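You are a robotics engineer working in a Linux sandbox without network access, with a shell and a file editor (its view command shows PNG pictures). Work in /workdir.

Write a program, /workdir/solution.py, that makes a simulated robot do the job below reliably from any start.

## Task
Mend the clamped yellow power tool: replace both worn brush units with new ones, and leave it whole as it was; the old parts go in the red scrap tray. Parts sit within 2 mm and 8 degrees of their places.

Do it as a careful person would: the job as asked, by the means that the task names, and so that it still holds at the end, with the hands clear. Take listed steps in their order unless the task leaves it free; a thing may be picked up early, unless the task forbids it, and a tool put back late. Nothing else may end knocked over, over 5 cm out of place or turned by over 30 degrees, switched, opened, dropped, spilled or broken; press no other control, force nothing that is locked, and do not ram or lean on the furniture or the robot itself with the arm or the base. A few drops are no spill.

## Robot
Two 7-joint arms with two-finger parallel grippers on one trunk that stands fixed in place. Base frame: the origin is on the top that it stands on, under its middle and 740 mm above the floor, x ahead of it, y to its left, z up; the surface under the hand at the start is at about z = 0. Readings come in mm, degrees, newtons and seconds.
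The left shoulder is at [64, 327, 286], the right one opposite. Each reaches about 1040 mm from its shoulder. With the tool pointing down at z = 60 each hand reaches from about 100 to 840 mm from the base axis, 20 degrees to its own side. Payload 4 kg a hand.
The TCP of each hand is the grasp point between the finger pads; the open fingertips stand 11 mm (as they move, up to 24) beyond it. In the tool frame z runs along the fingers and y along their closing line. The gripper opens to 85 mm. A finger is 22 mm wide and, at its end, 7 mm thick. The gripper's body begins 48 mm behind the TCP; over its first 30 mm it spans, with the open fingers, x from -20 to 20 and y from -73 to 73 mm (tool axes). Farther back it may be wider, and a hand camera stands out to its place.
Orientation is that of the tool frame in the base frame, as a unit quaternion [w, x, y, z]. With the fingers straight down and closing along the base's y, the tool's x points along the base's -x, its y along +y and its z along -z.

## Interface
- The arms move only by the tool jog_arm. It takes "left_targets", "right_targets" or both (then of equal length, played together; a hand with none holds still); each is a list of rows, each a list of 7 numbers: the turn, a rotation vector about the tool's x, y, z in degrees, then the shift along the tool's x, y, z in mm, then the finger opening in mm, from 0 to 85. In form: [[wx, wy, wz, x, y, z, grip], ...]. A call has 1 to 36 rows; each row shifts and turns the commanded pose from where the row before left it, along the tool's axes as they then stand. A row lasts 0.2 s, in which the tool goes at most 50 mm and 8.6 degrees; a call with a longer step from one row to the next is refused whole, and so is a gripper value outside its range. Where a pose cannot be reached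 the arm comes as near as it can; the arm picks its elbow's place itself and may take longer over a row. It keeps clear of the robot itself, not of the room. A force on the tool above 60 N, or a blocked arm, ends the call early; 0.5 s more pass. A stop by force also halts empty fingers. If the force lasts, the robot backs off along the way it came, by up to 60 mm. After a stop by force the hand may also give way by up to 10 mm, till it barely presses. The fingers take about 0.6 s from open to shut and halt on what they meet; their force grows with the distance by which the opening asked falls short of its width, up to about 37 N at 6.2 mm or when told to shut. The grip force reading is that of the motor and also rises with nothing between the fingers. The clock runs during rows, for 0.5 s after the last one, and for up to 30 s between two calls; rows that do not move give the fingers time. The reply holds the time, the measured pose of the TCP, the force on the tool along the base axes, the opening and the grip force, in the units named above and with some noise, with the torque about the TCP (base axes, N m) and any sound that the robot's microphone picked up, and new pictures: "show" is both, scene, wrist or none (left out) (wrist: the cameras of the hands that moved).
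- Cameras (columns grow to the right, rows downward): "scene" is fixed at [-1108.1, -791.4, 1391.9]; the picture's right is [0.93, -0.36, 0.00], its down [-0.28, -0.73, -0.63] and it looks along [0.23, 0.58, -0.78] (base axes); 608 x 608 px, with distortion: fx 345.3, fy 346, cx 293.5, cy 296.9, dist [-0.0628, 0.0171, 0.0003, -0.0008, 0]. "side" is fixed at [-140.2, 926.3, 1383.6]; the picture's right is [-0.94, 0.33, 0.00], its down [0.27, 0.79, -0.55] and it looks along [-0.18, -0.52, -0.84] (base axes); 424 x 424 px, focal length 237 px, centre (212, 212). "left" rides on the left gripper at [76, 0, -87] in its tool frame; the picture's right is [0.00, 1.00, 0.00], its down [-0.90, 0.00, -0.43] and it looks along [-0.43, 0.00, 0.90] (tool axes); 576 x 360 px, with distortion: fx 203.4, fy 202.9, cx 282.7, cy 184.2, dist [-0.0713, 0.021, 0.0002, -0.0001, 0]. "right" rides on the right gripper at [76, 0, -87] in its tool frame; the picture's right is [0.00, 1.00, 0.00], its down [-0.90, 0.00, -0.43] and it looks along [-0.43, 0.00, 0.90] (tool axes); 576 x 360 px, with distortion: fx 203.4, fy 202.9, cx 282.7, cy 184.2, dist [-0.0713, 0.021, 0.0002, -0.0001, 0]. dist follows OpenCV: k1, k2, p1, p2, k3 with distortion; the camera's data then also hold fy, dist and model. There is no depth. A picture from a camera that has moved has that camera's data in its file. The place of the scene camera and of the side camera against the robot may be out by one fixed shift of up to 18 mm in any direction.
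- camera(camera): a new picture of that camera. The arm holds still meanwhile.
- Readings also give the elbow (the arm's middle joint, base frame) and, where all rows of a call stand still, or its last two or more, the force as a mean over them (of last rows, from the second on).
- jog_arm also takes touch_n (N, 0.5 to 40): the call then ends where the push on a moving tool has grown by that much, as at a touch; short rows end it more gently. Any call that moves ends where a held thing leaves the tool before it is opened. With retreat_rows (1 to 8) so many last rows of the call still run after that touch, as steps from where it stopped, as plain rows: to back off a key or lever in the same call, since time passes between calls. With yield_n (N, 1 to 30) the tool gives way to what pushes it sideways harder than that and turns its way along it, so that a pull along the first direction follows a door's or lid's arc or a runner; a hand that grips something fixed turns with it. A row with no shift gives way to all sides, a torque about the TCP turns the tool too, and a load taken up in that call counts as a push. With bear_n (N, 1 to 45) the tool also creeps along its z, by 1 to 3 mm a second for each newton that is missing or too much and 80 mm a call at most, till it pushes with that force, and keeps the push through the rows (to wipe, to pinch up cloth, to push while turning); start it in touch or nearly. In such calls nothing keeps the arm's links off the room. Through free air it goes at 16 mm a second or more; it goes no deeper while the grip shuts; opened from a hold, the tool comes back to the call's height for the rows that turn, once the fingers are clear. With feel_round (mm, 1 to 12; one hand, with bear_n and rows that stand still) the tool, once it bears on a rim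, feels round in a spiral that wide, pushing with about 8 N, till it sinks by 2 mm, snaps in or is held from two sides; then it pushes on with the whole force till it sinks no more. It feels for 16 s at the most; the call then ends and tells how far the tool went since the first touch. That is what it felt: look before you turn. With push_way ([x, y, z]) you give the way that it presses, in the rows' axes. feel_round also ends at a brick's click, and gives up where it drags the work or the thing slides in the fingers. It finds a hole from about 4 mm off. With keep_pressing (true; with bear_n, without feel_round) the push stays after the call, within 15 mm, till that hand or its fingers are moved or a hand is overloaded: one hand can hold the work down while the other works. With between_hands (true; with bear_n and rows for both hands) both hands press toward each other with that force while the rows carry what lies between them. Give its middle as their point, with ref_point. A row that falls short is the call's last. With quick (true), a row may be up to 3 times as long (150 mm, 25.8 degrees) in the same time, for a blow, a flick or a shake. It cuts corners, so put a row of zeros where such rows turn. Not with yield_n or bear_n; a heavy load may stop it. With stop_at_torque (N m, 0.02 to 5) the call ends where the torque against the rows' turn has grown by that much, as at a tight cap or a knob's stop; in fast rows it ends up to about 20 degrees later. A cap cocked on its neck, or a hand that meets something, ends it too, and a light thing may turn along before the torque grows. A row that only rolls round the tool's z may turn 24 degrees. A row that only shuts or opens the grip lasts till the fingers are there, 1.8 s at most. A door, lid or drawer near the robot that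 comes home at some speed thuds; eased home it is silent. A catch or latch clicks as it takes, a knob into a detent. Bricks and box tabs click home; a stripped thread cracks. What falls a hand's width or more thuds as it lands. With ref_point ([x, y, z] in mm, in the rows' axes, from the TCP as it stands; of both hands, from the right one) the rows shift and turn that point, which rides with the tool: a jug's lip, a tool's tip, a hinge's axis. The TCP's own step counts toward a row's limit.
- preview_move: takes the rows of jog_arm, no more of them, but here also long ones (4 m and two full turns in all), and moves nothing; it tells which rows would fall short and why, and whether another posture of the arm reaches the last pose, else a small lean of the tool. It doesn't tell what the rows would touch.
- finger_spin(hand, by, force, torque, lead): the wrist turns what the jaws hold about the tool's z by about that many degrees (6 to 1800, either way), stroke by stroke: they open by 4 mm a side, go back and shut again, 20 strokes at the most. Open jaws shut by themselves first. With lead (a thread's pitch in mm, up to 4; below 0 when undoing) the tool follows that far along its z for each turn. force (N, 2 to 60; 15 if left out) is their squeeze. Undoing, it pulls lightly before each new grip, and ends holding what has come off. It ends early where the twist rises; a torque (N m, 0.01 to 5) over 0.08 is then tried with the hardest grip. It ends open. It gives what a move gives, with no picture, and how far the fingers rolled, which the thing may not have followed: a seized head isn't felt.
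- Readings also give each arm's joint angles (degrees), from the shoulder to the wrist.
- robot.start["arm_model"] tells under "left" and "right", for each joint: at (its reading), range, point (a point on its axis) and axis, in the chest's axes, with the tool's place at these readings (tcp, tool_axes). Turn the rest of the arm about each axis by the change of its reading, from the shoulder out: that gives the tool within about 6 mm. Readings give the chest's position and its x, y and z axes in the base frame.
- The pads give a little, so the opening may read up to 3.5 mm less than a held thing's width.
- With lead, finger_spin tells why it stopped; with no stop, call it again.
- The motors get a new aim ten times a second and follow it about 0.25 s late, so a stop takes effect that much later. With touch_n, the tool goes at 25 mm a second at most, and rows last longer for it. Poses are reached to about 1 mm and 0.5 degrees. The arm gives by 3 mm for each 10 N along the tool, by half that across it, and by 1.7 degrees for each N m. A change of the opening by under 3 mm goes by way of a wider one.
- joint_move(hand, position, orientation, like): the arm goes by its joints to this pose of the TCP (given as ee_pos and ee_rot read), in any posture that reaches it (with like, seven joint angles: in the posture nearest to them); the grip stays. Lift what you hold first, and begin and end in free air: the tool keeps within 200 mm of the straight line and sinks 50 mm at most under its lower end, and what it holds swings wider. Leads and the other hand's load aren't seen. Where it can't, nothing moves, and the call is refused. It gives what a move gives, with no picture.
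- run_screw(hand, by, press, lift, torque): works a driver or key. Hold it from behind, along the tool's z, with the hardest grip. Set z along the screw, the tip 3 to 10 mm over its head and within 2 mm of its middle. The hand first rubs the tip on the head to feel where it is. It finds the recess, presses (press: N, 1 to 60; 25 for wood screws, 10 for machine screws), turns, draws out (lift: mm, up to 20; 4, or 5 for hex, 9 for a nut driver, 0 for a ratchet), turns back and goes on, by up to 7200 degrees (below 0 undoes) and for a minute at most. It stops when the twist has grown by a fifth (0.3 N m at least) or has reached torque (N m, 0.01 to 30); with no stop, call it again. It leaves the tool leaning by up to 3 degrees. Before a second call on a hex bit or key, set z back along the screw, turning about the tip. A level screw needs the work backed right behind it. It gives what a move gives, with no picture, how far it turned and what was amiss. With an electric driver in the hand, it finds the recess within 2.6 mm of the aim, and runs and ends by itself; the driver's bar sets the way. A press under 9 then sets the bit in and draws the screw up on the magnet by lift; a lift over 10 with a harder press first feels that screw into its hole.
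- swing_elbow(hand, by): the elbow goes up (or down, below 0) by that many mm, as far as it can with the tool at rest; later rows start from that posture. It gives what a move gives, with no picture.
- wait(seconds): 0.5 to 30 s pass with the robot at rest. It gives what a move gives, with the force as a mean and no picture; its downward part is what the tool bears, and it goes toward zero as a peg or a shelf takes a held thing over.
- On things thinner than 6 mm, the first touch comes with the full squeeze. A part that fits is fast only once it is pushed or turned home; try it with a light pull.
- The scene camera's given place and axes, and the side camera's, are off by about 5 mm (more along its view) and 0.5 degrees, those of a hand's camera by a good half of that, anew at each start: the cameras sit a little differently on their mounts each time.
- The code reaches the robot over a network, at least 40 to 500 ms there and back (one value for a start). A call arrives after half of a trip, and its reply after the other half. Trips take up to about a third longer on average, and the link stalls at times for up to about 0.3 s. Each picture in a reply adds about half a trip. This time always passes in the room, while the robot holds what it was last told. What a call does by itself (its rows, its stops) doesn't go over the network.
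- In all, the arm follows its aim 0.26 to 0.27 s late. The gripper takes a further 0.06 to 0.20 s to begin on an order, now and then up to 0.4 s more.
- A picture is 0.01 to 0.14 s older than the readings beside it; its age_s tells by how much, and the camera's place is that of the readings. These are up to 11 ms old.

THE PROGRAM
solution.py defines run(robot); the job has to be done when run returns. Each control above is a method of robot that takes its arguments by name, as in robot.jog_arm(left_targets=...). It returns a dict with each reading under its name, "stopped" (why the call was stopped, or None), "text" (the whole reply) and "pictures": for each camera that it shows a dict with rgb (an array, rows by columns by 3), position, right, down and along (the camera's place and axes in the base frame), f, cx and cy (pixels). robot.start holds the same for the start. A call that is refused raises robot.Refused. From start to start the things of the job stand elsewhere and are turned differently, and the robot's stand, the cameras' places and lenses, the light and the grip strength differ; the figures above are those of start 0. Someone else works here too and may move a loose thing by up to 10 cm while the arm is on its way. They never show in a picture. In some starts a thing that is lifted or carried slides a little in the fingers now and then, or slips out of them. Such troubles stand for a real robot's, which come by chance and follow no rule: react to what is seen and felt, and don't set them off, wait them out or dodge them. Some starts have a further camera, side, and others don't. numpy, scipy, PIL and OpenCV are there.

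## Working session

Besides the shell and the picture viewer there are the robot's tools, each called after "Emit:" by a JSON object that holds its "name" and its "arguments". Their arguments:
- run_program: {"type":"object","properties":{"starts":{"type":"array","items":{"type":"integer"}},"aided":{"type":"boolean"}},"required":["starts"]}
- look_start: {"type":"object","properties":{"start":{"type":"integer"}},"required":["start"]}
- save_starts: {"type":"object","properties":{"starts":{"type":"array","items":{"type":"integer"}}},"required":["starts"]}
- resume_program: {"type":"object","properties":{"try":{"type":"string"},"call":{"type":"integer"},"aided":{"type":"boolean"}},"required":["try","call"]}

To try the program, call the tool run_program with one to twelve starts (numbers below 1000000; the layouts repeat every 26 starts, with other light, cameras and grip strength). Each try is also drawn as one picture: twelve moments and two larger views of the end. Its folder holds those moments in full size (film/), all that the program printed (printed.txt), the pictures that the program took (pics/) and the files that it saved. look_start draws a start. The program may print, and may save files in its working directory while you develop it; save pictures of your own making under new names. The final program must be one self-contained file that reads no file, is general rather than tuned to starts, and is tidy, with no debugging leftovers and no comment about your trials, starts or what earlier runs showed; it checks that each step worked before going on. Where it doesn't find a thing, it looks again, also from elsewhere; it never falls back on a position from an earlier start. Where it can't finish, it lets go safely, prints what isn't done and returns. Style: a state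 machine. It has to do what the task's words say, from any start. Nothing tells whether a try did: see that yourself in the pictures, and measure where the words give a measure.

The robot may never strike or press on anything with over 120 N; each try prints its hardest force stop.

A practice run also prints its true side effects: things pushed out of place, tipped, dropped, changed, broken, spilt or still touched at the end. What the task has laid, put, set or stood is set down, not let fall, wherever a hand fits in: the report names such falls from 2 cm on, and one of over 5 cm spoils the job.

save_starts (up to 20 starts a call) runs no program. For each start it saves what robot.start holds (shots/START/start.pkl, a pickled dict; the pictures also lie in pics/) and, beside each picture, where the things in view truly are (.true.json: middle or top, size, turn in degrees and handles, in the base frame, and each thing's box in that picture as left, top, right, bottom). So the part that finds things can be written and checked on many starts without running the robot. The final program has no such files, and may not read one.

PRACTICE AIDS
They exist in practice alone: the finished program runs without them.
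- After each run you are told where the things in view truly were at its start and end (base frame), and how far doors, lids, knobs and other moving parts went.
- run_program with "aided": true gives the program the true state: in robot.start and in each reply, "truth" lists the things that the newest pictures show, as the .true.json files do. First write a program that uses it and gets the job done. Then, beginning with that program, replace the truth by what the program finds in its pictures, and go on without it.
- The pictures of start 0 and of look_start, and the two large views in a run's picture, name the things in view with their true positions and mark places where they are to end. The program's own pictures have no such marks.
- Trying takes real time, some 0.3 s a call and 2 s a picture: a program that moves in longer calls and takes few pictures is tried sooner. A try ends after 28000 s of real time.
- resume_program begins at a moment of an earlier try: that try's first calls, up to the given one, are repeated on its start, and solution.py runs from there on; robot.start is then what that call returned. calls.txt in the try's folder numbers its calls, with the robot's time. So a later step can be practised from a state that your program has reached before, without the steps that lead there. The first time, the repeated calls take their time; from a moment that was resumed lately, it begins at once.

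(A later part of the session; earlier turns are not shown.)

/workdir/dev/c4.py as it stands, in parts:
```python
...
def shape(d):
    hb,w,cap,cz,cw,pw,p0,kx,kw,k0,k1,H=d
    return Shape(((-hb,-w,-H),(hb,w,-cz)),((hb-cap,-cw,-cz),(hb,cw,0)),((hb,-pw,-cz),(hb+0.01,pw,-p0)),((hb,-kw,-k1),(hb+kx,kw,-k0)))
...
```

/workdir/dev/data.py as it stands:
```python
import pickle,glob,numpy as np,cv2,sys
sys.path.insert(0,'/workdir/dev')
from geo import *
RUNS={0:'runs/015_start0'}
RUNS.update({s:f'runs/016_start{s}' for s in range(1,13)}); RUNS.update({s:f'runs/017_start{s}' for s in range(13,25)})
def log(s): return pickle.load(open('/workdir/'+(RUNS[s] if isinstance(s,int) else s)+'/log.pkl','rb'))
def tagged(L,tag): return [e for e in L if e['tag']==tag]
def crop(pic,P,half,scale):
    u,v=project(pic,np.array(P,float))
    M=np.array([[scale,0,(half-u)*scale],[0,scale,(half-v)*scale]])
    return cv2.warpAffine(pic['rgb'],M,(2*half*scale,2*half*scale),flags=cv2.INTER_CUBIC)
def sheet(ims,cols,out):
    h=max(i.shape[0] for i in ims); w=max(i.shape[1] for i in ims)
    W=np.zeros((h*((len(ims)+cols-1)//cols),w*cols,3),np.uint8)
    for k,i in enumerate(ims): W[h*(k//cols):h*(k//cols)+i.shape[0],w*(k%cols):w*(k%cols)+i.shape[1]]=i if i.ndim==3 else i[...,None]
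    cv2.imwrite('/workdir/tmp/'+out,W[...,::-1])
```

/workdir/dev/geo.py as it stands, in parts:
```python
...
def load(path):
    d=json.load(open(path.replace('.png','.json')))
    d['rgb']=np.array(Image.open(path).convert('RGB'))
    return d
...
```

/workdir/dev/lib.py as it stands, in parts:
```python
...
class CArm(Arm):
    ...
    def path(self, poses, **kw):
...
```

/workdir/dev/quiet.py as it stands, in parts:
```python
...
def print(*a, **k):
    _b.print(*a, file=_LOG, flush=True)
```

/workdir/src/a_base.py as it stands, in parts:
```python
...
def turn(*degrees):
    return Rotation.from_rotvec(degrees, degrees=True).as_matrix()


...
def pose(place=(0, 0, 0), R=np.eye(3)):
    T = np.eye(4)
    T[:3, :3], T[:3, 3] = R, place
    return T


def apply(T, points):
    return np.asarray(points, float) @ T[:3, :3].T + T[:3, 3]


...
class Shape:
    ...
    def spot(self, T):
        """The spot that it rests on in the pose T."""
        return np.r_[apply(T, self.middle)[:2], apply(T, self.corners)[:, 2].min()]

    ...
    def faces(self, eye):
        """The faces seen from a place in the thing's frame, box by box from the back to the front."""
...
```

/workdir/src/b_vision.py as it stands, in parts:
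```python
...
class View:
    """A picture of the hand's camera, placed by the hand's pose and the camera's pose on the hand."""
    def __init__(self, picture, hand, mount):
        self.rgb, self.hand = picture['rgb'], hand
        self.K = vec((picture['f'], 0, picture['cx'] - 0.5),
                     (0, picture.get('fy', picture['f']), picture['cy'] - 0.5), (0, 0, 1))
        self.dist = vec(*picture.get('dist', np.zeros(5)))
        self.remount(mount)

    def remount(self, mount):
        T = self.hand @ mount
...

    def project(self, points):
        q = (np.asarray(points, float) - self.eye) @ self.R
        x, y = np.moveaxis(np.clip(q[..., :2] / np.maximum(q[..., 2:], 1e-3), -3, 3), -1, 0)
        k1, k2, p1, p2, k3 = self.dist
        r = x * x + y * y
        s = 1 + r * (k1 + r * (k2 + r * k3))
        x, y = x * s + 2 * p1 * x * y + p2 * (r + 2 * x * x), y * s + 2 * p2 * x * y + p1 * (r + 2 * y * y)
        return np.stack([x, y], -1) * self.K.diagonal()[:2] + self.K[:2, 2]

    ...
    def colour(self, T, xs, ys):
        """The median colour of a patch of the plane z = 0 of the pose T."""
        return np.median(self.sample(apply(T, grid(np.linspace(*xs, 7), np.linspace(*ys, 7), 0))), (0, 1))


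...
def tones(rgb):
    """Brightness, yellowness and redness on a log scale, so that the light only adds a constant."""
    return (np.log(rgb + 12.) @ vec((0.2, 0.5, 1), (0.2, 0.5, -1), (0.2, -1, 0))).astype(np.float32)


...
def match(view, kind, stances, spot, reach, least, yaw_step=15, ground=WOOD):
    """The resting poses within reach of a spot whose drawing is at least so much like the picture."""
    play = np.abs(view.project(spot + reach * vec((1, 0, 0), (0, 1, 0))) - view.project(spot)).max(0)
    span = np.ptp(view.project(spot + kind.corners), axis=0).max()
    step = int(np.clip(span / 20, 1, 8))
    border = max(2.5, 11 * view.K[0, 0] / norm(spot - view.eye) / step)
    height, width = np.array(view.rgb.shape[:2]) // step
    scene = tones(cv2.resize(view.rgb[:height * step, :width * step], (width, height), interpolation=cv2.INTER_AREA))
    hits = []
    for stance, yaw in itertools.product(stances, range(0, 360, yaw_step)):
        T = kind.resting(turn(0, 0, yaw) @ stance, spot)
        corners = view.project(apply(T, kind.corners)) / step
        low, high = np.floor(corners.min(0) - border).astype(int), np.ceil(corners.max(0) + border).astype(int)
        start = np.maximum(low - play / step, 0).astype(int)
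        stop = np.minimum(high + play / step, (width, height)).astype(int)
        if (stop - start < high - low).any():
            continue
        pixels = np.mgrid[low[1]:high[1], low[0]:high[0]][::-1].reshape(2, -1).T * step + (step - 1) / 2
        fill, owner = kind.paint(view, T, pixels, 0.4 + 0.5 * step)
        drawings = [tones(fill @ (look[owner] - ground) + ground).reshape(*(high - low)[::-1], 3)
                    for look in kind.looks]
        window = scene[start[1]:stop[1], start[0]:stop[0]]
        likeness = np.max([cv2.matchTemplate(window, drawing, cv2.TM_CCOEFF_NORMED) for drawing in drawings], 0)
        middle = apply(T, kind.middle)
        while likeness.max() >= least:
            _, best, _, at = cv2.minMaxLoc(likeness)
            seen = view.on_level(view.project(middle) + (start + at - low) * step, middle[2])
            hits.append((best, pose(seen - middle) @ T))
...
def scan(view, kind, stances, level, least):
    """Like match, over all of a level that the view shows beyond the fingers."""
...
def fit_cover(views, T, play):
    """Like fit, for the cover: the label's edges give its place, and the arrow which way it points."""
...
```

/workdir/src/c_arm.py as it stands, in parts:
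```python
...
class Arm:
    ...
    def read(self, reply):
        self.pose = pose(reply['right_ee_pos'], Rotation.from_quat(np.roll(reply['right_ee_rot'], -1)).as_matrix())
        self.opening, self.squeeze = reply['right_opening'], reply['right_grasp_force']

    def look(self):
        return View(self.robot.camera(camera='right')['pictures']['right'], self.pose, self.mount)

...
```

View /workdir/tmp/recap.png

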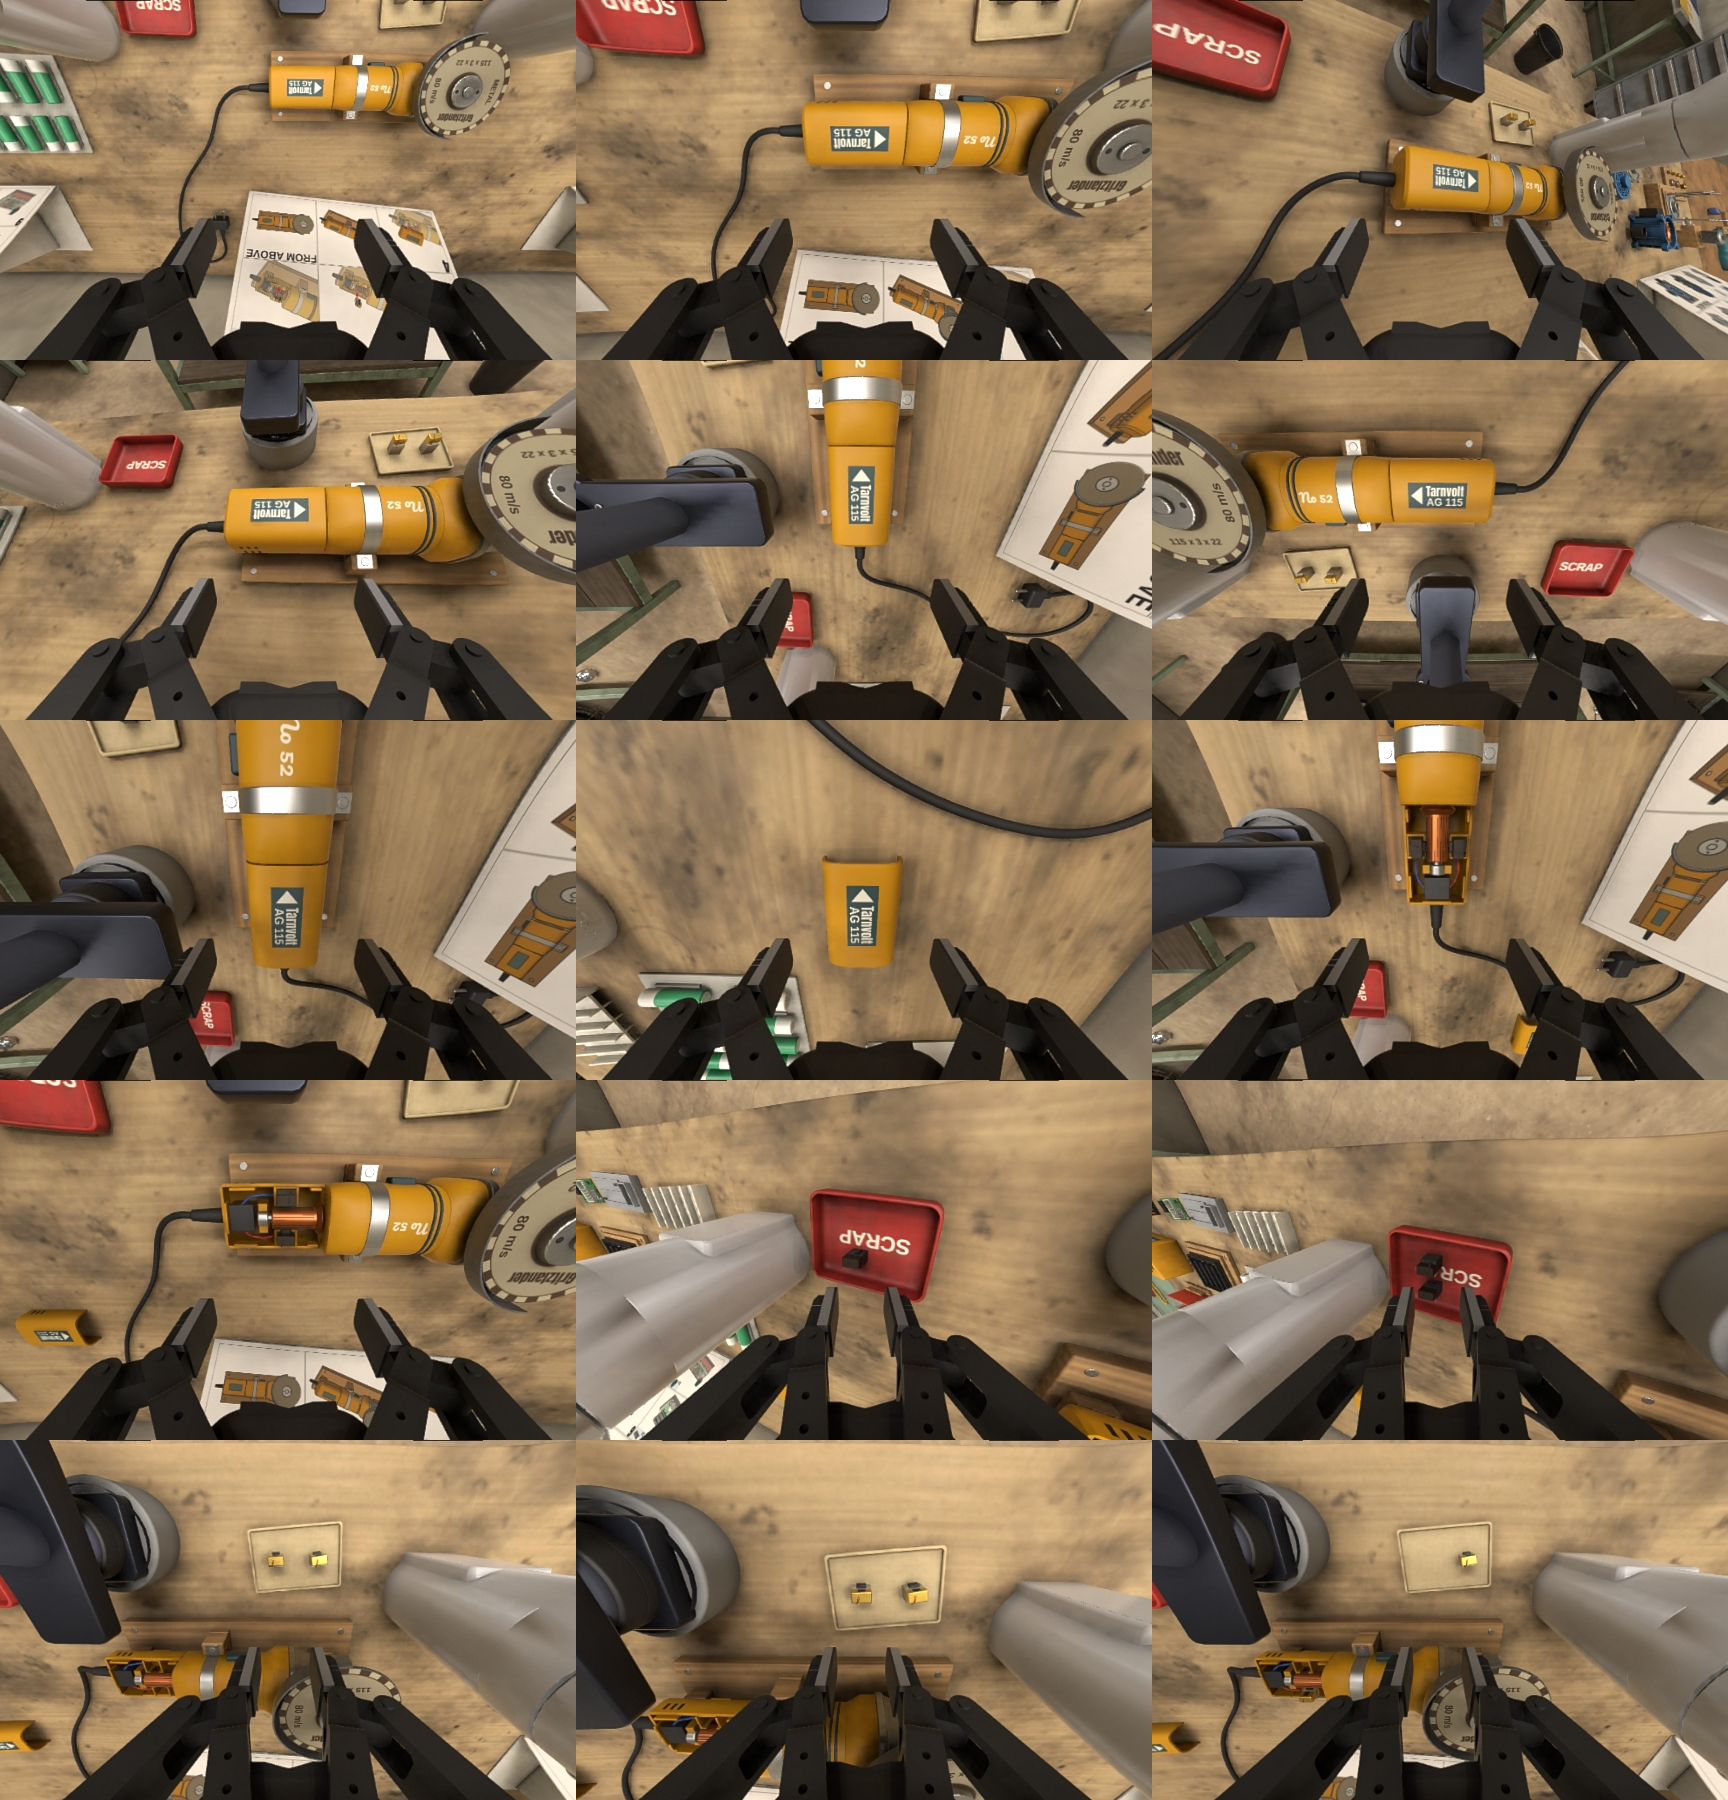

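```bash
cd /workdir; cat > dev/ev2.py <<'EOF'
import sys,time,os,pickle; sys.path.insert(0,'/workdir/dev')
from data import log,tagged,sheet
exec(''.join(open(f'/workdir/src/{n}.py').read() for n in ('a_base','b_vision','c_arm')))
np.set_printoptions(suppress=True,linewidth=220,precision=2)
def yaw(T): return np.degrees(np.arctan2(T[1,0],T[0,0]))
def hand(e): return pose(e['p'],e['R'])
M=pickle.load(open('/workdir/tmp/mounts.pkl','rb'))
def view(s,e): return View(e['pic'],hand(e),M[s])
def outline(v,shape,T,half=40,scale=5,at=None):
    c=v.project(apply(T,shape.corners).mean(0) if at is None else at)
    A=np.array([[scale,0,(half-c[0])*scale],[0,scale,(half-c[1])*scale]])
    im=cv2.warpAffine(v.rgb,A,(2*half*scale,2*half*scale),flags=cv2.INTER_CUBIC)
    for _,qs in shape.faces(apply(inv(T),v.eye)):
        for q in qs:
            uv=v.project(apply(T,q))@A[:,:2].T+A[:,2]
            cv2.polylines(im,[(uv*16).astype(np.int32)],True,(0,255,0),1,cv2.LINE_AA,4)
    return im
def truth(e,name): return [t for t in e['truth'] if name in t['name']]
EOF
cat > tmp/t1.py <<'EOF'
exec(open('/workdir/dev/ev2.py').read())
for s in [0,2,6,9,14,21]:
    L=log(s)
    t0=time.time()
    v=view(s,L[0]); hits=scan(v,COVER,UPRIGHT,TAIL_LEVEL,0.45)
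    print(s,'cover',[(round(l,2),T[:3,3].round(),round(yaw(T))) for l,T in hits[:3]],round(time.time()-t0,1))
    T=hits[0][1]
    vs=[view(s,e) for e in L[1:7]]
    t0=time.time()
    h=match(vs[0],COVER,UPRIGHT,COVER.spot(T),25,0.4,yaw_step=5)
    T=h[0][1]
    T1,q=fit_cover(vs[:1],T,(4,4,0,0,0,5))
    print('   one',h[0][0],T1[:3,3],yaw(T1),q,round(time.time()-t0,1))
    T2,q=fit_cover(vs,T1,(2,2,3,0,0,2)); print('   all',T2[:3,3],yaw(T2),q,round(time.time()-t0,1))
    for e in L[:6]:
        v=view(s,e); t0=time.time()
        hits=scan(v,TRAY,UPRIGHT,0,0.4)
        hn=scan(v,NEW,UPRIGHT,4,0.5)
        print('   ',e['tag'],'tray',[(round(l,2),T[:2,3].round().tolist(),round(yaw(T))) for l,T in hits[:3]],'new',[(round(l,2),T[:2,3].round().tolist()) for l,T in hn[:5]],round(time.time()-t0,1))
    print('   truth',[t['centre'] for t in truth(L[0],'new brush')+truth(L[0],'red scrap')],truth(L[0],'red scrap')[0]['yaw'])
EOF
python3 tmp/t1.py
```

```text
0 cover [(0.67, array([152.,   7.,  82.]), 90), (0.47, array([152., 110.,  82.]), -90)] 0.7
   one 0.7593582272529602 [151.01   5.42  82.3 ] 90.0233443190305 0.9822452208868578 0.1
   all [150.95   5.7   82.73] 89.9441427265856 0.9799078926120778 0.3
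    survey tray [] new [(0.61, [409.0, 391.0]), (0.57, [125.0, 121.0]), (0.55, [171.0, 122.0]), (0.55, [120.0, 46.0]), (0.54, [114.0, 174.0])] 3.2
    cal tray [] new [(0.55, [184.0, 130.0]), (0.55, [127.0, 43.0]), (0.55, [133.0, 127.0]), (0.54, [127.0, 22.0]), (0.53, [127.0, 2.0])] 3.3
    cal tray [] new [(0.6, [31.0, 124.0]), (0.55, [114.0, 182.0]), (0.54, [28.0, 166.0]), (0.52, [160.0, 180.0])] 2.1
    cal tray [(0.77, [32.0, -212.0], 90)] new [(0.66, [25.0, 163.0]), (0.64, [34.0, 122.0]), (0.53, [101.0, 125.0]), (0.52, [101.0, 22.0]), (0.5, [100.0, -10.0])] 2.2
    cal tray [] new [(0.54, [116.0, 33.0]), (0.54, [343.0, 67.0]), (0.52, [144.0, 53.0]), (0.51, [117.0, 13.0]), (0.5, [348.0, 106.0])] 3.6
    cal tray [(0.78, [31.0, -210.0], 90)] new [(0.65, [32.0, 123.0]), (0.61, [28.0, 165.0]), (0.54, [116.0, 129.0]), (0.53, [165.0, 129.0])] 3.6
   truth [[32.0, 125.0, 17.0], [31.0, -210.0, 11.0]] -93.0
2 cover [(0.72, array([152.,   7.,  82.]), 90), (0.46, array([159., 137.,  82.]), 0)] 0.7
   one 0.7503976821899414 [150.9    5.69  82.3 ] 89.94754437995961 0.984405126120803 0.1
   all [150.95   5.65  82.28] 89.97076249453683 0.9797621270071188 0.3
    survey tray [] new [(0.68, [350.0, 355.0]), (0.64, [286.0, 333.0]), (0.57, [116.0, 171.0]), (0.55, [130.0, 121.0]), (0.54, [120.0, 23.0])] 3.4
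    cal tray [] new [(0.56, [181.0, 128.0]), (0.55, [128.0, 38.0]), (0.53, [302.0, 351.0]), (0.53, [134.0, 124.0]), (0.53, [127.0, 16.0])] 3.4
    cal tray [] new [(0.56, [118.0, 174.0]), (0.52, [3.0, 179.0]), (0.52, [159.0, 173.0]), (0.51, [-0.0, 222.0])] 2.1
    cal tray [(0.78, [29.0, -211.0], 90)] new [(0.67, [0.0, 225.0]), (0.66, [4.0, 182.0]), (0.56, [102.0, 123.0]), (0.53, [102.0, 23.0]), (0.51, [102.0, -12.0])] 2.3
    cal tray [] new [(0.55, [176.0, 112.0]), (0.55, [122.0, 111.0]), (0.54, [118.0, 29.0]), (0.53, [118.0, 7.0]), (0.51, [146.0, 50.0])] 3.7
    cal tray [(0.77, [31.0, -209.0], 90)] new [(0.65, [-2.0, 225.0]), (0.55, [4.0, 182.0]), (0.54, [117.0, 127.0]), (0.53, [163.0, 127.0]), (0.5, [190.0, 96.0])] 3.7
   truth [[31.0, -210.0, 11.0]] -93.0
6 cover [(0.57, array([152.,   5.,  82.]), 90), (0.5, array([316., -44.,  82.]), 90), (0.47, array([312.,  83.,  82.]), 60)] 0.7
   one 0.6338914632797241 [151.12   5.95  82.3 ] 90.19158700023102 0.9783878349544662 0.1
   all [151.08   5.82  82.28] 90.11531639739957 0.9756591528799116 0.2
    survey tray [(0.53, [354.0, -359.0], 60), (0.48, [203.0, -267.0], 60), (0.45, [294.0, 417.0], 90)] new [(0.72, [387.0, 236.0]), (0.67, [315.0, 235.0]), (0.6, [129.0, 124.0]), (0.59, [120.0, -34.0]), (0.58, [309.0, 52.0])] 3.3
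    cal tray [(0.47, [226.0, -282.0], 150)] new [(0.56, [127.0, 37.0]), (0.54, [127.0, 6.0]), (0.54, [133.0, 124.0]), (0.54, [127.0, -22.0]), (0.54, [182.0, 127.0])] 3.5
    cal tray [] new [(0.65, [30.0, -119.0]), (0.56, [142.0, -186.0]), (0.55, [123.0, -199.0]), (0.54, [117.0, 174.0]), (0.51, [28.0, 109.0])] 2.2
    cal tray [(0.73, [35.0, -207.0], 90), (0.42, [202.0, -261.0], 90)] new [(0.58, [102.0, 126.0]), (0.53, [101.0, 27.0]), (0.51, [33.0, -104.0]), (0.51, [17.0, 151.0]), (0.5, [105.0, 150.0])] 2.4
    cal tray [] new [(0.58, [315.0, 44.0]), (0.56, [528.0, -72.0]), (0.55, [342.0, 112.0]), (0.54, [115.0, 31.0]), (0.52, [115.0, 83.0])] 3.6
    cal tray [(0.72, [28.0, -210.0], 90)] new [(0.56, [116.0, 129.0]), (0.52, [163.0, 129.0])] 3.5
   truth [[27.0, 116.0, 17.0], [31.0, -210.0, 11.0]] -93.0
9 cover [(0.7, array([151.,   7.,  82.]), 90)] 0.7
   one 0.7508931159973145 [150.78   5.65  82.3 ] 89.83396947364776 0.9739136898467916 0.1
   all [150.81   5.7   82.08] 89.89560958436057 0.9705607838575777 0.3
    survey tray [] new [(0.56, [425.0, 254.0]), (0.55, [120.0, 43.0]), (0.54, [116.0, 172.0]), (0.54, [120.0, 23.0]), (0.53, [173.0, 121.0])] 3.2
    cal tray [] new [(0.56, [183.0, 127.0]), (0.54, [128.0, 42.0]), (0.54, [310.0, 315.0]), (0.53, [128.0, 19.0]), (0.53, [134.0, 124.0])] 3.2
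    cal tray [] new [(0.62, [1.0, 135.0]), (0.62, [15.0, 175.0]), (0.53, [118.0, 176.0]), (0.51, [161.0, 173.0])] 2.0
    cal tray [(0.77, [28.0, -211.0], 90)] new [(0.63, [3.0, 137.0]), (0.61, [17.0, 178.0]), (0.56, [102.0, 123.0]), (0.53, [102.0, 22.0]), (0.51, [103.0, -13.0])] 2.2
    cal tray [] new [(0.55, [410.0, 69.0]), (0.54, [116.0, 31.0]), (0.51, [402.0, -25.0]), (0.5, [115.0, 3.0])] 3.5
    cal tray [(0.76, [27.0, -210.0], 90)] new [(0.55, [16.0, 177.0]), (0.54, [163.0, 129.0]), (0.54, [117.0, 130.0]), (0.5, [190.0, 98.0])] 3.5
   truth [[31.0, -210.0, 11.0]] -93.0
14 cover [(0.69, array([150.,   5.,  82.]), 90), (0.47, array([160., 137.,  82.]), 0)] 0.7
   one 0.7504329085350037 [150.94   5.8   82.3 ] 90.20609415642856 0.9859382350700389 0.1
   all [150.98   5.75  82.44] 90.03777501849476 0.9829426069439284 0.2
    survey tray [] new [(0.61, [440.0, 374.0]), (0.58, [383.0, -44.0]), (0.56, [115.0, 173.0]), (0.55, [314.0, 326.0]), (0.54, [129.0, 121.0])] 3.1
    cal tray [] new [(0.57, [182.0, 130.0]), (0.54, [133.0, 126.0]), (0.53, [309.0, 319.0]), (0.53, [127.0, 42.0]), (0.51, [127.0, -0.0])] 3.3
    cal tray [] new [(0.69, [-1.0, 177.0]), (0.65, [19.0, 219.0]), (0.57, [117.0, 178.0]), (0.51, [159.0, 178.0])] 2.0
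    cal tray [(0.76, [33.0, -210.0], 90)] new [(0.7, [23.0, 216.0]), (0.68, [2.0, 177.0]), (0.56, [101.0, 124.0]), (0.51, [102.0, 21.0]), (0.5, [102.0, -14.0])] 2.2
    cal tray [] new [(0.56, [142.0, 52.0]), (0.53, [410.0, 46.0]), (0.52, [117.0, 31.0]), (0.52, [375.0, -41.0]), (0.51, [117.0, 9.0])] 3.5
    cal tray [(0.76, [33.0, -213.0], 90)] new [(0.69, [21.0, 216.0]), (0.55, [116.0, 128.0]), (0.53, [165.0, 128.0]), (0.51, [191.0, 97.0])] 3.4
   truth [[31.0, -210.0, 11.0]] -93.0
21 cover [(0.73, array([150.,   5.,  82.]), 90), (0.45, array([149.,  85.,  82.]), 90)] 0.7
   one 0.7630819082260132 [151.07   5.79  82.3 ] 89.98498207151759 0.9774339743172994 0.1
   all [150.97   5.78  82.65] 89.95985563001796 0.974466297913832 0.2
    survey tray [] new [(0.55, [404.0, 265.0]), (0.53, [171.0, 122.0]), (0.53, [119.0, 20.0]), (0.52, [121.0, 44.0]), (0.52, [129.0, 120.0])] 3.2
    cal tray [] new [(0.55, [182.0, 129.0]), (0.54, [128.0, 28.0]), (0.54, [128.0, 6.0]), (0.53, [127.0, -19.0]), (0.53, [133.0, 126.0])] 3.3
    cal tray [] new [(0.62, [5.0, 188.0]), (0.55, [19.0, 226.0]), (0.53, [118.0, 179.0]), (0.5, [160.0, 175.0])] 2.1
    cal tray [(0.77, [31.0, -213.0], 90)] new [(0.66, [6.0, 187.0]), (0.64, [21.0, 230.0]), (0.55, [102.0, 124.0]), (0.52, [102.0, 21.0]), (0.5, [101.0, -9.0])] 2.2
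    cal tray [] new [(0.54, [118.0, 31.0]), (0.53, [410.0, 81.0]), (0.53, [118.0, 10.0]), (0.51, [143.0, 51.0]), (0.51, [412.0, -15.0])] 3.5
    cal tray [(0.76, [28.0, -211.0], 90)] new [(0.65, [19.0, 228.0]), (0.59, [5.0, 187.0]), (0.53, [117.0, 126.0]), (0.53, [163.0, 126.0]), (0.51, [191.0, 97.0])] 3.5
   truth [[19.0, 230.0, 17.0], [31.0, -210.0, 11.0]] -93.0
```

```bash
cd /workdir; cat > tmp/t2.py <<'EOF'
exec(open('/workdir/dev/ev2.py').read())
L=log(6)
ims=[e['pic']['rgb'] for e in L if e['tag'] in ('survey','cal','cover_put','open','scrap','spares','new_far','new_near')]
sheet([ims[i] for i in (0,2,3,5,6,7,10,11,12)],3,'recap.png')
for s in range(25):
    L=log(s)
    print(s,[np.median(e['pic']['rgb'][:200].reshape(-1,3),0).astype(int).tolist() for e in L if e['tag'] in ('survey','cover_put','spares','new_far')][:4])
EOF
python3 tmp/t2.py
```

```text
0 [[148, 125, 92], [149, 125, 93], [146, 128, 106], [151, 129, 103]]
1 [[129, 109, 79], [134, 112, 80], [132, 114, 89], [147, 126, 95]]
2 [[133, 110, 82], [129, 106, 78], [146, 122, 96], [146, 122, 93]]
3 [[163, 134, 97], [158, 129, 93], [164, 140, 108], [182, 152, 114]]
4 [[171, 153, 119], [158, 140, 108], [166, 154, 131], [195, 177, 145]]
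5 [[160, 131, 89], [152, 124, 85], [159, 134, 97], [172, 143, 101]]
6 [[254, 245, 187], [254, 233, 177], [254, 254, 226], [254, 254, 218]]
7 [[152, 122, 81], [139, 110, 74], [135, 109, 79], [154, 126, 88]]
8 [[152, 120, 83], [141, 111, 77], [122, 98, 75], [149, 120, 86]]
9 [[125, 103, 73], [123, 100, 71], [139, 118, 90], [136, 114, 84]]
10 [[127, 104, 77], [118, 96, 71], [128, 109, 84], [143, 119, 91]]
11 [[142, 122, 89], [142, 120, 88], [146, 129, 100], [151, 130, 98]]
12 [[144, 123, 88], [144, 122, 87], [135, 118, 93], [153, 133, 100]]
13 [[173, 146, 105], [169, 143, 104], [155, 132, 104], [162, 139, 104]]
14 [[116, 101, 77], [123, 106, 81], [127, 115, 94], [153, 135, 109]]
15 [[124, 110, 82], [105, 92, 68], [113, 104, 83], [126, 113, 89]]
16 [[136, 116, 85], [144, 122, 90], [131, 117, 91], [149, 129, 98]]
17 [[150, 123, 86], [139, 114, 80], [147, 126, 94], [163, 136, 98]]
18 [[132, 115, 84], [125, 108, 80], [113, 102, 80], [133, 117, 88]]
19 [[122, 100, 71], [135, 110, 78], [122, 105, 79], [147, 123, 89]]
20 [[192, 165, 121], [157, 133, 96], [167, 148, 115], [189, 165, 128]]
21 [[109, 91, 69], [118, 99, 75], [114, 100, 81], [143, 123, 97]]
22 [[147, 117, 80], [139, 110, 76], [119, 97, 74], [149, 120, 86]]
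23 [[147, 119, 84], [155, 124, 88], [165, 138, 104], [166, 136, 100]]
24 [[120, 101, 76], [113, 95, 71], [114, 99, 78], [151, 129, 101]]
```

View /workdir/tmp/recap.png

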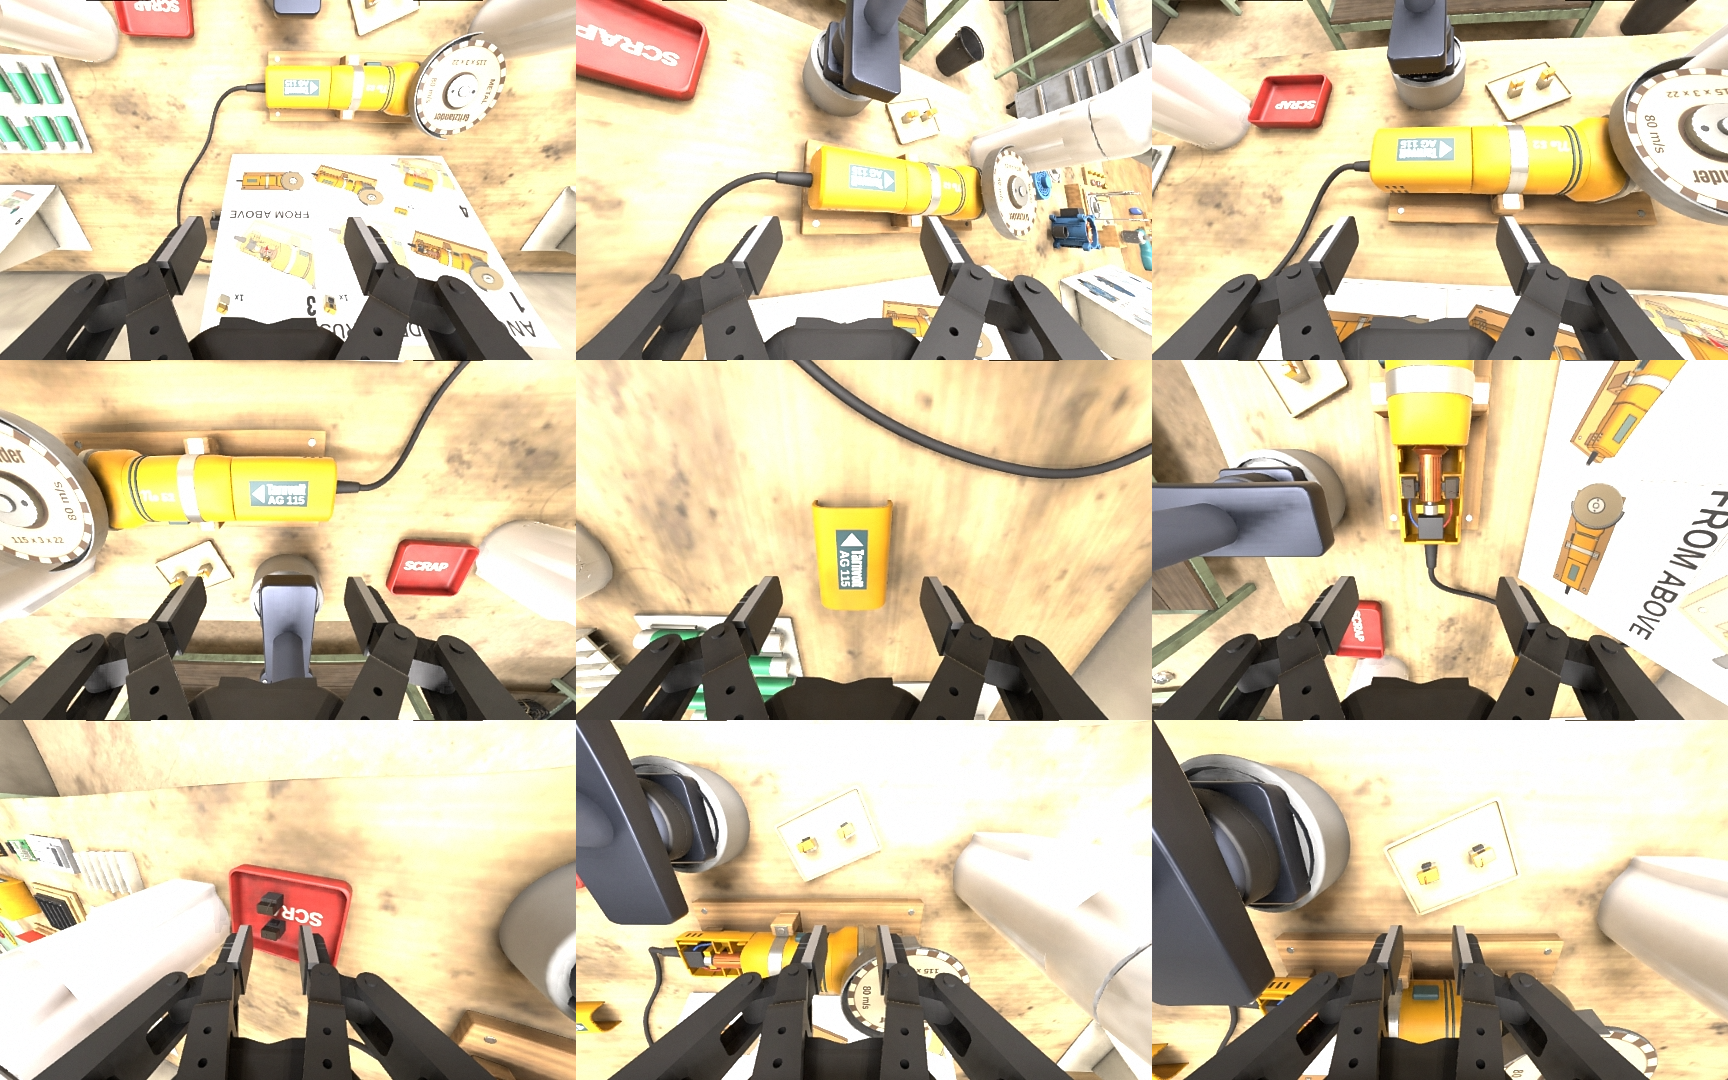

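```bash
cd /workdir; python3 - <<'EOF'
p='src/b_vision.py'; s=open(p).read()
s=s.replace("""        self.remount(mount)

    def remount""","""        self.gain = np.clip(np.median(self.rgb[:len(self.rgb) // 2, :, 2]) / WOOD[2], 0.7, 2.5)
        self.remount(mount)

    def remount""")
s=s.replace("""    def project(self, points):
        q =""","""    def exposed(self, colours):
        return np.minimum(self.gain * np.asarray(colours), 255)

    def project(self, points):
        q =""")
s=s.replace("""    hits = []
    for stance, yaw in itertools.product(stances""","""    ground = view.exposed(ground)
    hits = []
    for stance, yaw in itertools.product(stances""")
s=s.replace("tones(fill @ (look[owner] - ground) + ground)","tones(fill @ (view.exposed(look[owner]) - ground) + ground)")
open(p,'w').write(s)
EOF
cat > tmp/t3.py <<'EOF'
exec(open('/workdir/dev/ev2.py').read())
def tr(L):
    out=[]
    for e in L[:23]:
        for t in truth(e,'new brush'):
            if all(norm(vec(*t['centre'])-o)>10 for o in out): out.append(vec(*t['centre']))
    return out
for s in [0,2,4,6,14,20,21]:
    L=log(s); U=tr(L)
    for g in (None,1.):
        line=[]
        v=view(s,L[0]); 
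        if g: v.gain=g
        hits=scan(v,COVER,UPRIGHT,TAIL_LEVEL,0.4)
        line.append(('cover',round(v.gain,2),[round(l,2) for l,T in hits[:2]]))
        for e in [L[2],L[3],L[5]]+tagged(L,'spares')[:1]+tagged(L,'new_far')[:1]+tagged(L,'new_near')[:1]:
            v=view(s,e)
            if g: v.gain=g
            hits=match(v,NEW,UPRIGHT,np.r_[np.mean(U,0)[:2],4],60,0.4)
            good=[round(l,2) for l,T in hits if min(norm(T[:2,3]-u[:2]) for u in U)<12]
            bad=[round(l,2) for l,T in hits if min(norm(T[:2,3]-u[:2]) for u in U)>=12][:1]
            line.append((e['tag'],good,bad))
        print(s,g,*line)
EOF
python3 tmp/t3.py
```

```text
0 None ('cover', np.float64(1.05), [0.67, 0.47]) ('cal', [0.64, 0.57], []) ('cal', [0.67, 0.63], []) ('cal', [0.64, 0.64], []) ('spares', [0.86, 0.78], []) ('new_far', [0.87, 0.78], []) ('new_near', [0.79, 0.71], [])
0 1.0 ('cover', 1.0, [0.67, 0.47]) ('cal', [0.64, 0.57], []) ('cal', [0.67, 0.63], []) ('cal', [0.64, 0.64], []) ('spares', [0.86, 0.8], []) ('new_far', [0.87, 0.78], []) ('new_near', [0.79, 0.71], [])
2 None ('cover', np.float64(0.92), [0.72, 0.46]) ('cal', [0.56, 0.55], []) ('cal', [0.67, 0.66], []) ('cal', [0.66, 0.59], []) ('spares', [0.65, 0.59], []) ('new_far', [0.88, 0.83], []) ('new_near', [0.78, 0.71], [])
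2 1.0 ('cover', 1.0, [0.72, 0.46]) ('cal', [0.57, 0.55], []) ('cal', [0.67, 0.66], []) ('cal', [0.66, 0.59], []) ('spares', [0.64, 0.63], []) ('new_far', [0.88, 0.83], []) ('new_near', [0.78, 0.71], [])
4 None ('cover', np.float64(1.35), [0.69, 0.45]) ('cal', [0.6], []) ('cal', [0.69, 0.62], []) ('cal', [], []) ('spares', [0.82, 0.69], []) ('new_far', [0.87, 0.77], []) ('new_near', [0.82, 0.72], [])
4 1.0 ('cover', 1.0, [0.69, 0.46]) ('cal', [0.6], []) ('cal', [0.68, 0.62], []) ('cal', [], []) ('spares', [0.82, 0.73], []) ('new_far', [0.88, 0.76], []) ('new_near', [0.82, 0.72], [])
6 None ('cover', np.float64(2.11), [0.57, 0.5]) ('cal', [0.62, 0.56], [0.45]) ('cal', [0.56, 0.5], []) ('cal', [], []) ('spares', [0.83, 0.72], [0.56]) ('new_far', [0.86, 0.68], [0.47]) ('new_near', [0.8, 0.7], [])
6 1.0 ('cover', 1.0, [0.57, 0.5]) ('cal', [0.5, 0.44], []) ('cal', [0.5], [0.45]) ('cal', [], []) ('spares', [0.76, 0.63], [0.51]) ('new_far', [0.77, 0.61], [0.45]) ('new_near', [0.76, 0.62], [])
14 None ('cover', np.float64(0.89), [0.69, 0.47]) ('cal', [0.7, 0.69], []) ('cal', [0.69, 0.68], []) ('cal', [0.7, 0.4], []) ('spares', [0.73, 0.68], []) ('new_far', [0.9, 0.79], []) ('new_near', [0.78, 0.71], [])
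14 1.0 ('cover', 1.0, [0.69, 0.47]) ('cal', [0.71, 0.69], []) ('cal', [0.69, 0.68], []) ('cal', [0.7, 0.4], []) ('spares', [0.73, 0.68], []) ('new_far', [0.9, 0.79], []) ('new_near', [0.78, 0.7], [])
20 None ('cover', np.float64(1.38), [0.69, 0.45]) ('cal', [0.6, 0.54], []) ('cal', [0.63, 0.6], []) ('cal', [], []) ('spares', [0.7, 0.67], []) ('new_far', [0.86, 0.74], []) ('new_near', [0.79, 0.67], [])
20 1.0 ('cover', 1.0, [0.69, 0.46]) ('cal', [0.6, 0.54], []) ('cal', [0.63, 0.6], []) ('cal', [], []) ('spares', [0.68, 0.62], []) ('new_far', [0.86, 0.74], []) ('new_near', [0.79, 0.66], [])
21 None ('cover', np.float64(0.78), [0.73, 0.45]) ('cal', [0.64, 0.62], []) ('cal', [0.66, 0.65], []) ('cal', [0.64, 0.6], []) ('spares', [0.65, 0.65], []) ('new_far', [0.84, 0.72], []) ('new_near', [0.74, 0.68], [])
21 1.0 ('cover', 1.0, [0.73, 0.45]) ('cal', [0.64, 0.62], []) ('cal', [0.66, 0.65], []) ('cal', [0.65, 0.6], []) ('spares', [0.65, 0.65], []) ('new_far', [0.84, 0.72], []) ('new_near', [0.74, 0.68], [])
```

```bash
cd /workdir; cat > tmp/t4.py <<'EOF'
exec(open('/workdir/dev/ev2.py').read())
HOME=pose((150.99,5.73,82.44),turn(0,0,90))
print('pocket colours')
R={'worn':[],'new':[],'empty':[]}
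for s in range(25):
    L=log(s)
    for tag,what in (('open','worn'),('both_in','new'),('empty','empty')):
        for e in tagged(L,tag)[:1]:
            v=view(s,e); body=v.colour(HOME,(50,62),(-10,10))
            for P in POCKETS:
                c=v.colour(HOME@P,(-0.5,4.2),(-5,5)); R[what].append((c[1]/body[1],c[0]/c[2],c[0]/body[0],s))
for k,a in R.items():
    a=np.array(a); print(k,len(a),a.min(0),np.percentile(a,10,axis=0),np.percentile(a,90,axis=0),a.max(0))
print('false cover q')
for s in range(0,25,2):
    L=log(s); v=view(s,L[0]); out=[]
    for l,T in scan(v,COVER,UPRIGHT,TAIL_LEVEL,0.4)[:4]:
        h=match(v,COVER,UPRIGHT,COVER.spot(T),15,0.3,yaw_step=5)
        T1,q=fit_cover([v],h[0][1],(4,4,0,0,0,5)); out.append((round(l,2),round(h[0][0],2),round(float(q),2)))
    print(s,out)
print('worn in tray')
for s in range(0,25,2):
    L=log(s); out=[]
    for e in tagged(L,'scrap'):
        v=view(s,e); t0=time.time()
        tr=match(v,TRAY,UPRIGHT,vec(40,-200,0),60,0.4)
        hits=match(v,WORN,ANY_SIDE,vec(31,-210,4),40,0.45,yaw_step=30,ground=RED)
        out.append(([(round(l,2),T[:2,3].round().tolist(),round(yaw(T))) for l,T in tr[:1]],[(round(l,2),WORN.spot(T)[:2].round().tolist()) for l,T in hits[:4]]))
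    print(s,*out,round(time.time()-t0,1))
EOF
python3 tmp/t4.py
```

```text
pocket colours
worn 50 [0.38 1.17 0.31 0.  ] [0.4  1.25 0.32 2.  ] [ 0.46  1.52  0.37 22.  ] [ 0.52  1.55  0.58 24.  ]
new 46 [1.   1.18 0.91 0.  ] [1.06 2.13 0.93 2.  ] [ 1.42  2.95  1.2  22.  ] [ 1.64  3.17  1.22 24.  ]
empty 50 [0.42 2.33 0.46 0.  ] [0.44 2.48 0.48 2.  ] [ 0.62  8.15  0.62 22.  ] [ 0.68 10.55  0.92 24.  ]
false cover q
0 [(0.67, 0.69, 1.0), (0.47, 0.41, 0.42)]
2 [(0.72, 0.7, 1.0), (0.46, 0.47, 0.34), (0.44, 0.41, 0.51)]
4 [(0.69, 0.69, 0.99), (0.45, 0.46, 0.39), (0.42, 0.46, 0.68)]
6 [(0.57, 0.56, 0.98), (0.5, 0.5, 0.7), (0.47, 0.48, 0.56), (0.47, 0.46, 0.23)]
8 [(0.71, 0.7, 0.99), (0.47, 0.47, 0.15), (0.42, 0.46, 0.4)]
10 [(0.73, 0.71, 0.99), (0.45, 0.46, 0.53)]
12 [(0.69, 0.68, 0.99), (0.46, 0.46, 0.45)]
14 [(0.69, 0.72, 0.99), (0.47, 0.46, 0.24)]
16 [(0.73, 0.71, 0.99), (0.46, 0.46, 0.03)]
18 [(0.72, 0.71, 0.99), (0.47, 0.47, -0.01), (0.4, 0.47, 0.52)]
20 [(0.69, 0.67, 0.99), (0.45, 0.46, 0.3), (0.44, 0.42, 0.18), (0.43, 0.47, 0.72)]
22 [(0.69, 0.7, 0.99), (0.46, 0.47, 0.47), (0.4, 0.44, 0.4)]
24 [(0.72, 0.7, 0.99), (0.45, 0.46, 0.06)]
worn in tray
0 ([(0.79, [31.0, -211.0], 90)], [(0.46, [30.0, -187.0]), (0.46, [48.0, -223.0])]) ([(0.67, [30.0, -211.0], 90)], [(0.59, [19.0, -223.0])]) 0.3
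2 ([(0.77, [32.0, -210.0], 90)], [(0.51, [29.0, -184.0])]) ([(0.64, [31.0, -211.0], 90)], [(0.54, [20.0, -223.0])]) 0.3
4 ([(0.79, [30.0, -212.0], 90)], [(0.52, [30.0, -188.0]), (0.45, [39.0, -227.0])]) ([(0.64, [31.0, -210.0], 90)], [(0.58, [19.0, -222.0]), (0.46, [57.0, -180.0])]) 0.3
6 ([(0.79, [30.0, -211.0], 90)], [(0.57, [31.0, -186.0]), (0.49, [25.0, -223.0])]) ([(0.66, [31.0, -210.0], 90)], [(0.59, [19.0, -224.0])]) 0.3
8 ([(0.77, [30.0, -211.0], 90)], []) ([(0.62, [31.0, -210.0], 90)], [(0.54, [20.0, -223.0])]) 0.3
10 ([(0.79, [30.0, -212.0], 90)], [(0.46, [29.0, -183.0])]) ([(0.65, [31.0, -211.0], 90)], [(0.58, [19.0, -221.0]), (0.45, [43.0, -218.0])]) 0.3
12 ([(0.79, [30.0, -211.0], 90)], [(0.45, [49.0, -226.0])]) ([(0.64, [31.0, -210.0], 90)], [(0.61, [19.0, -224.0])]) 0.3
14 ([(0.78, [30.0, -211.0], 90)], [(0.53, [29.0, -184.0])]) ([(0.64, [31.0, -210.0], 90)], [(0.58, [20.0, -222.0]), (0.45, [59.0, -179.0])]) 0.3
16 ([(0.79, [30.0, -212.0], 90)], [(0.49, [31.0, -187.0])]) ([(0.63, [31.0, -210.0], 90)], [(0.58, [18.0, -220.0])]) 0.3
18 ([(0.78, [30.0, -211.0], 90)], [(0.46, [30.0, -184.0]), (0.45, [41.0, -219.0])]) ([(0.64, [31.0, -210.0], 90)], [(0.57, [19.0, -222.0])]) 0.3
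20 ([(0.78, [30.0, -211.0], 90)], [(0.49, [29.0, -184.0])]) ([(0.63, [31.0, -210.0], 90)], [(0.56, [19.0, -222.0])]) 0.3
22 ([(0.77, [31.0, -211.0], 90)], []) ([(0.64, [32.0, -210.0], 90)], [(0.56, [19.0, -222.0])]) 0.3
24 ([(0.79, [30.0, -211.0], 90)], [(0.46, [30.0, -183.0])]) ([(0.63, [31.0, -210.0], 90)], [(0.57, [19.0, -221.0])]) 0.3
```

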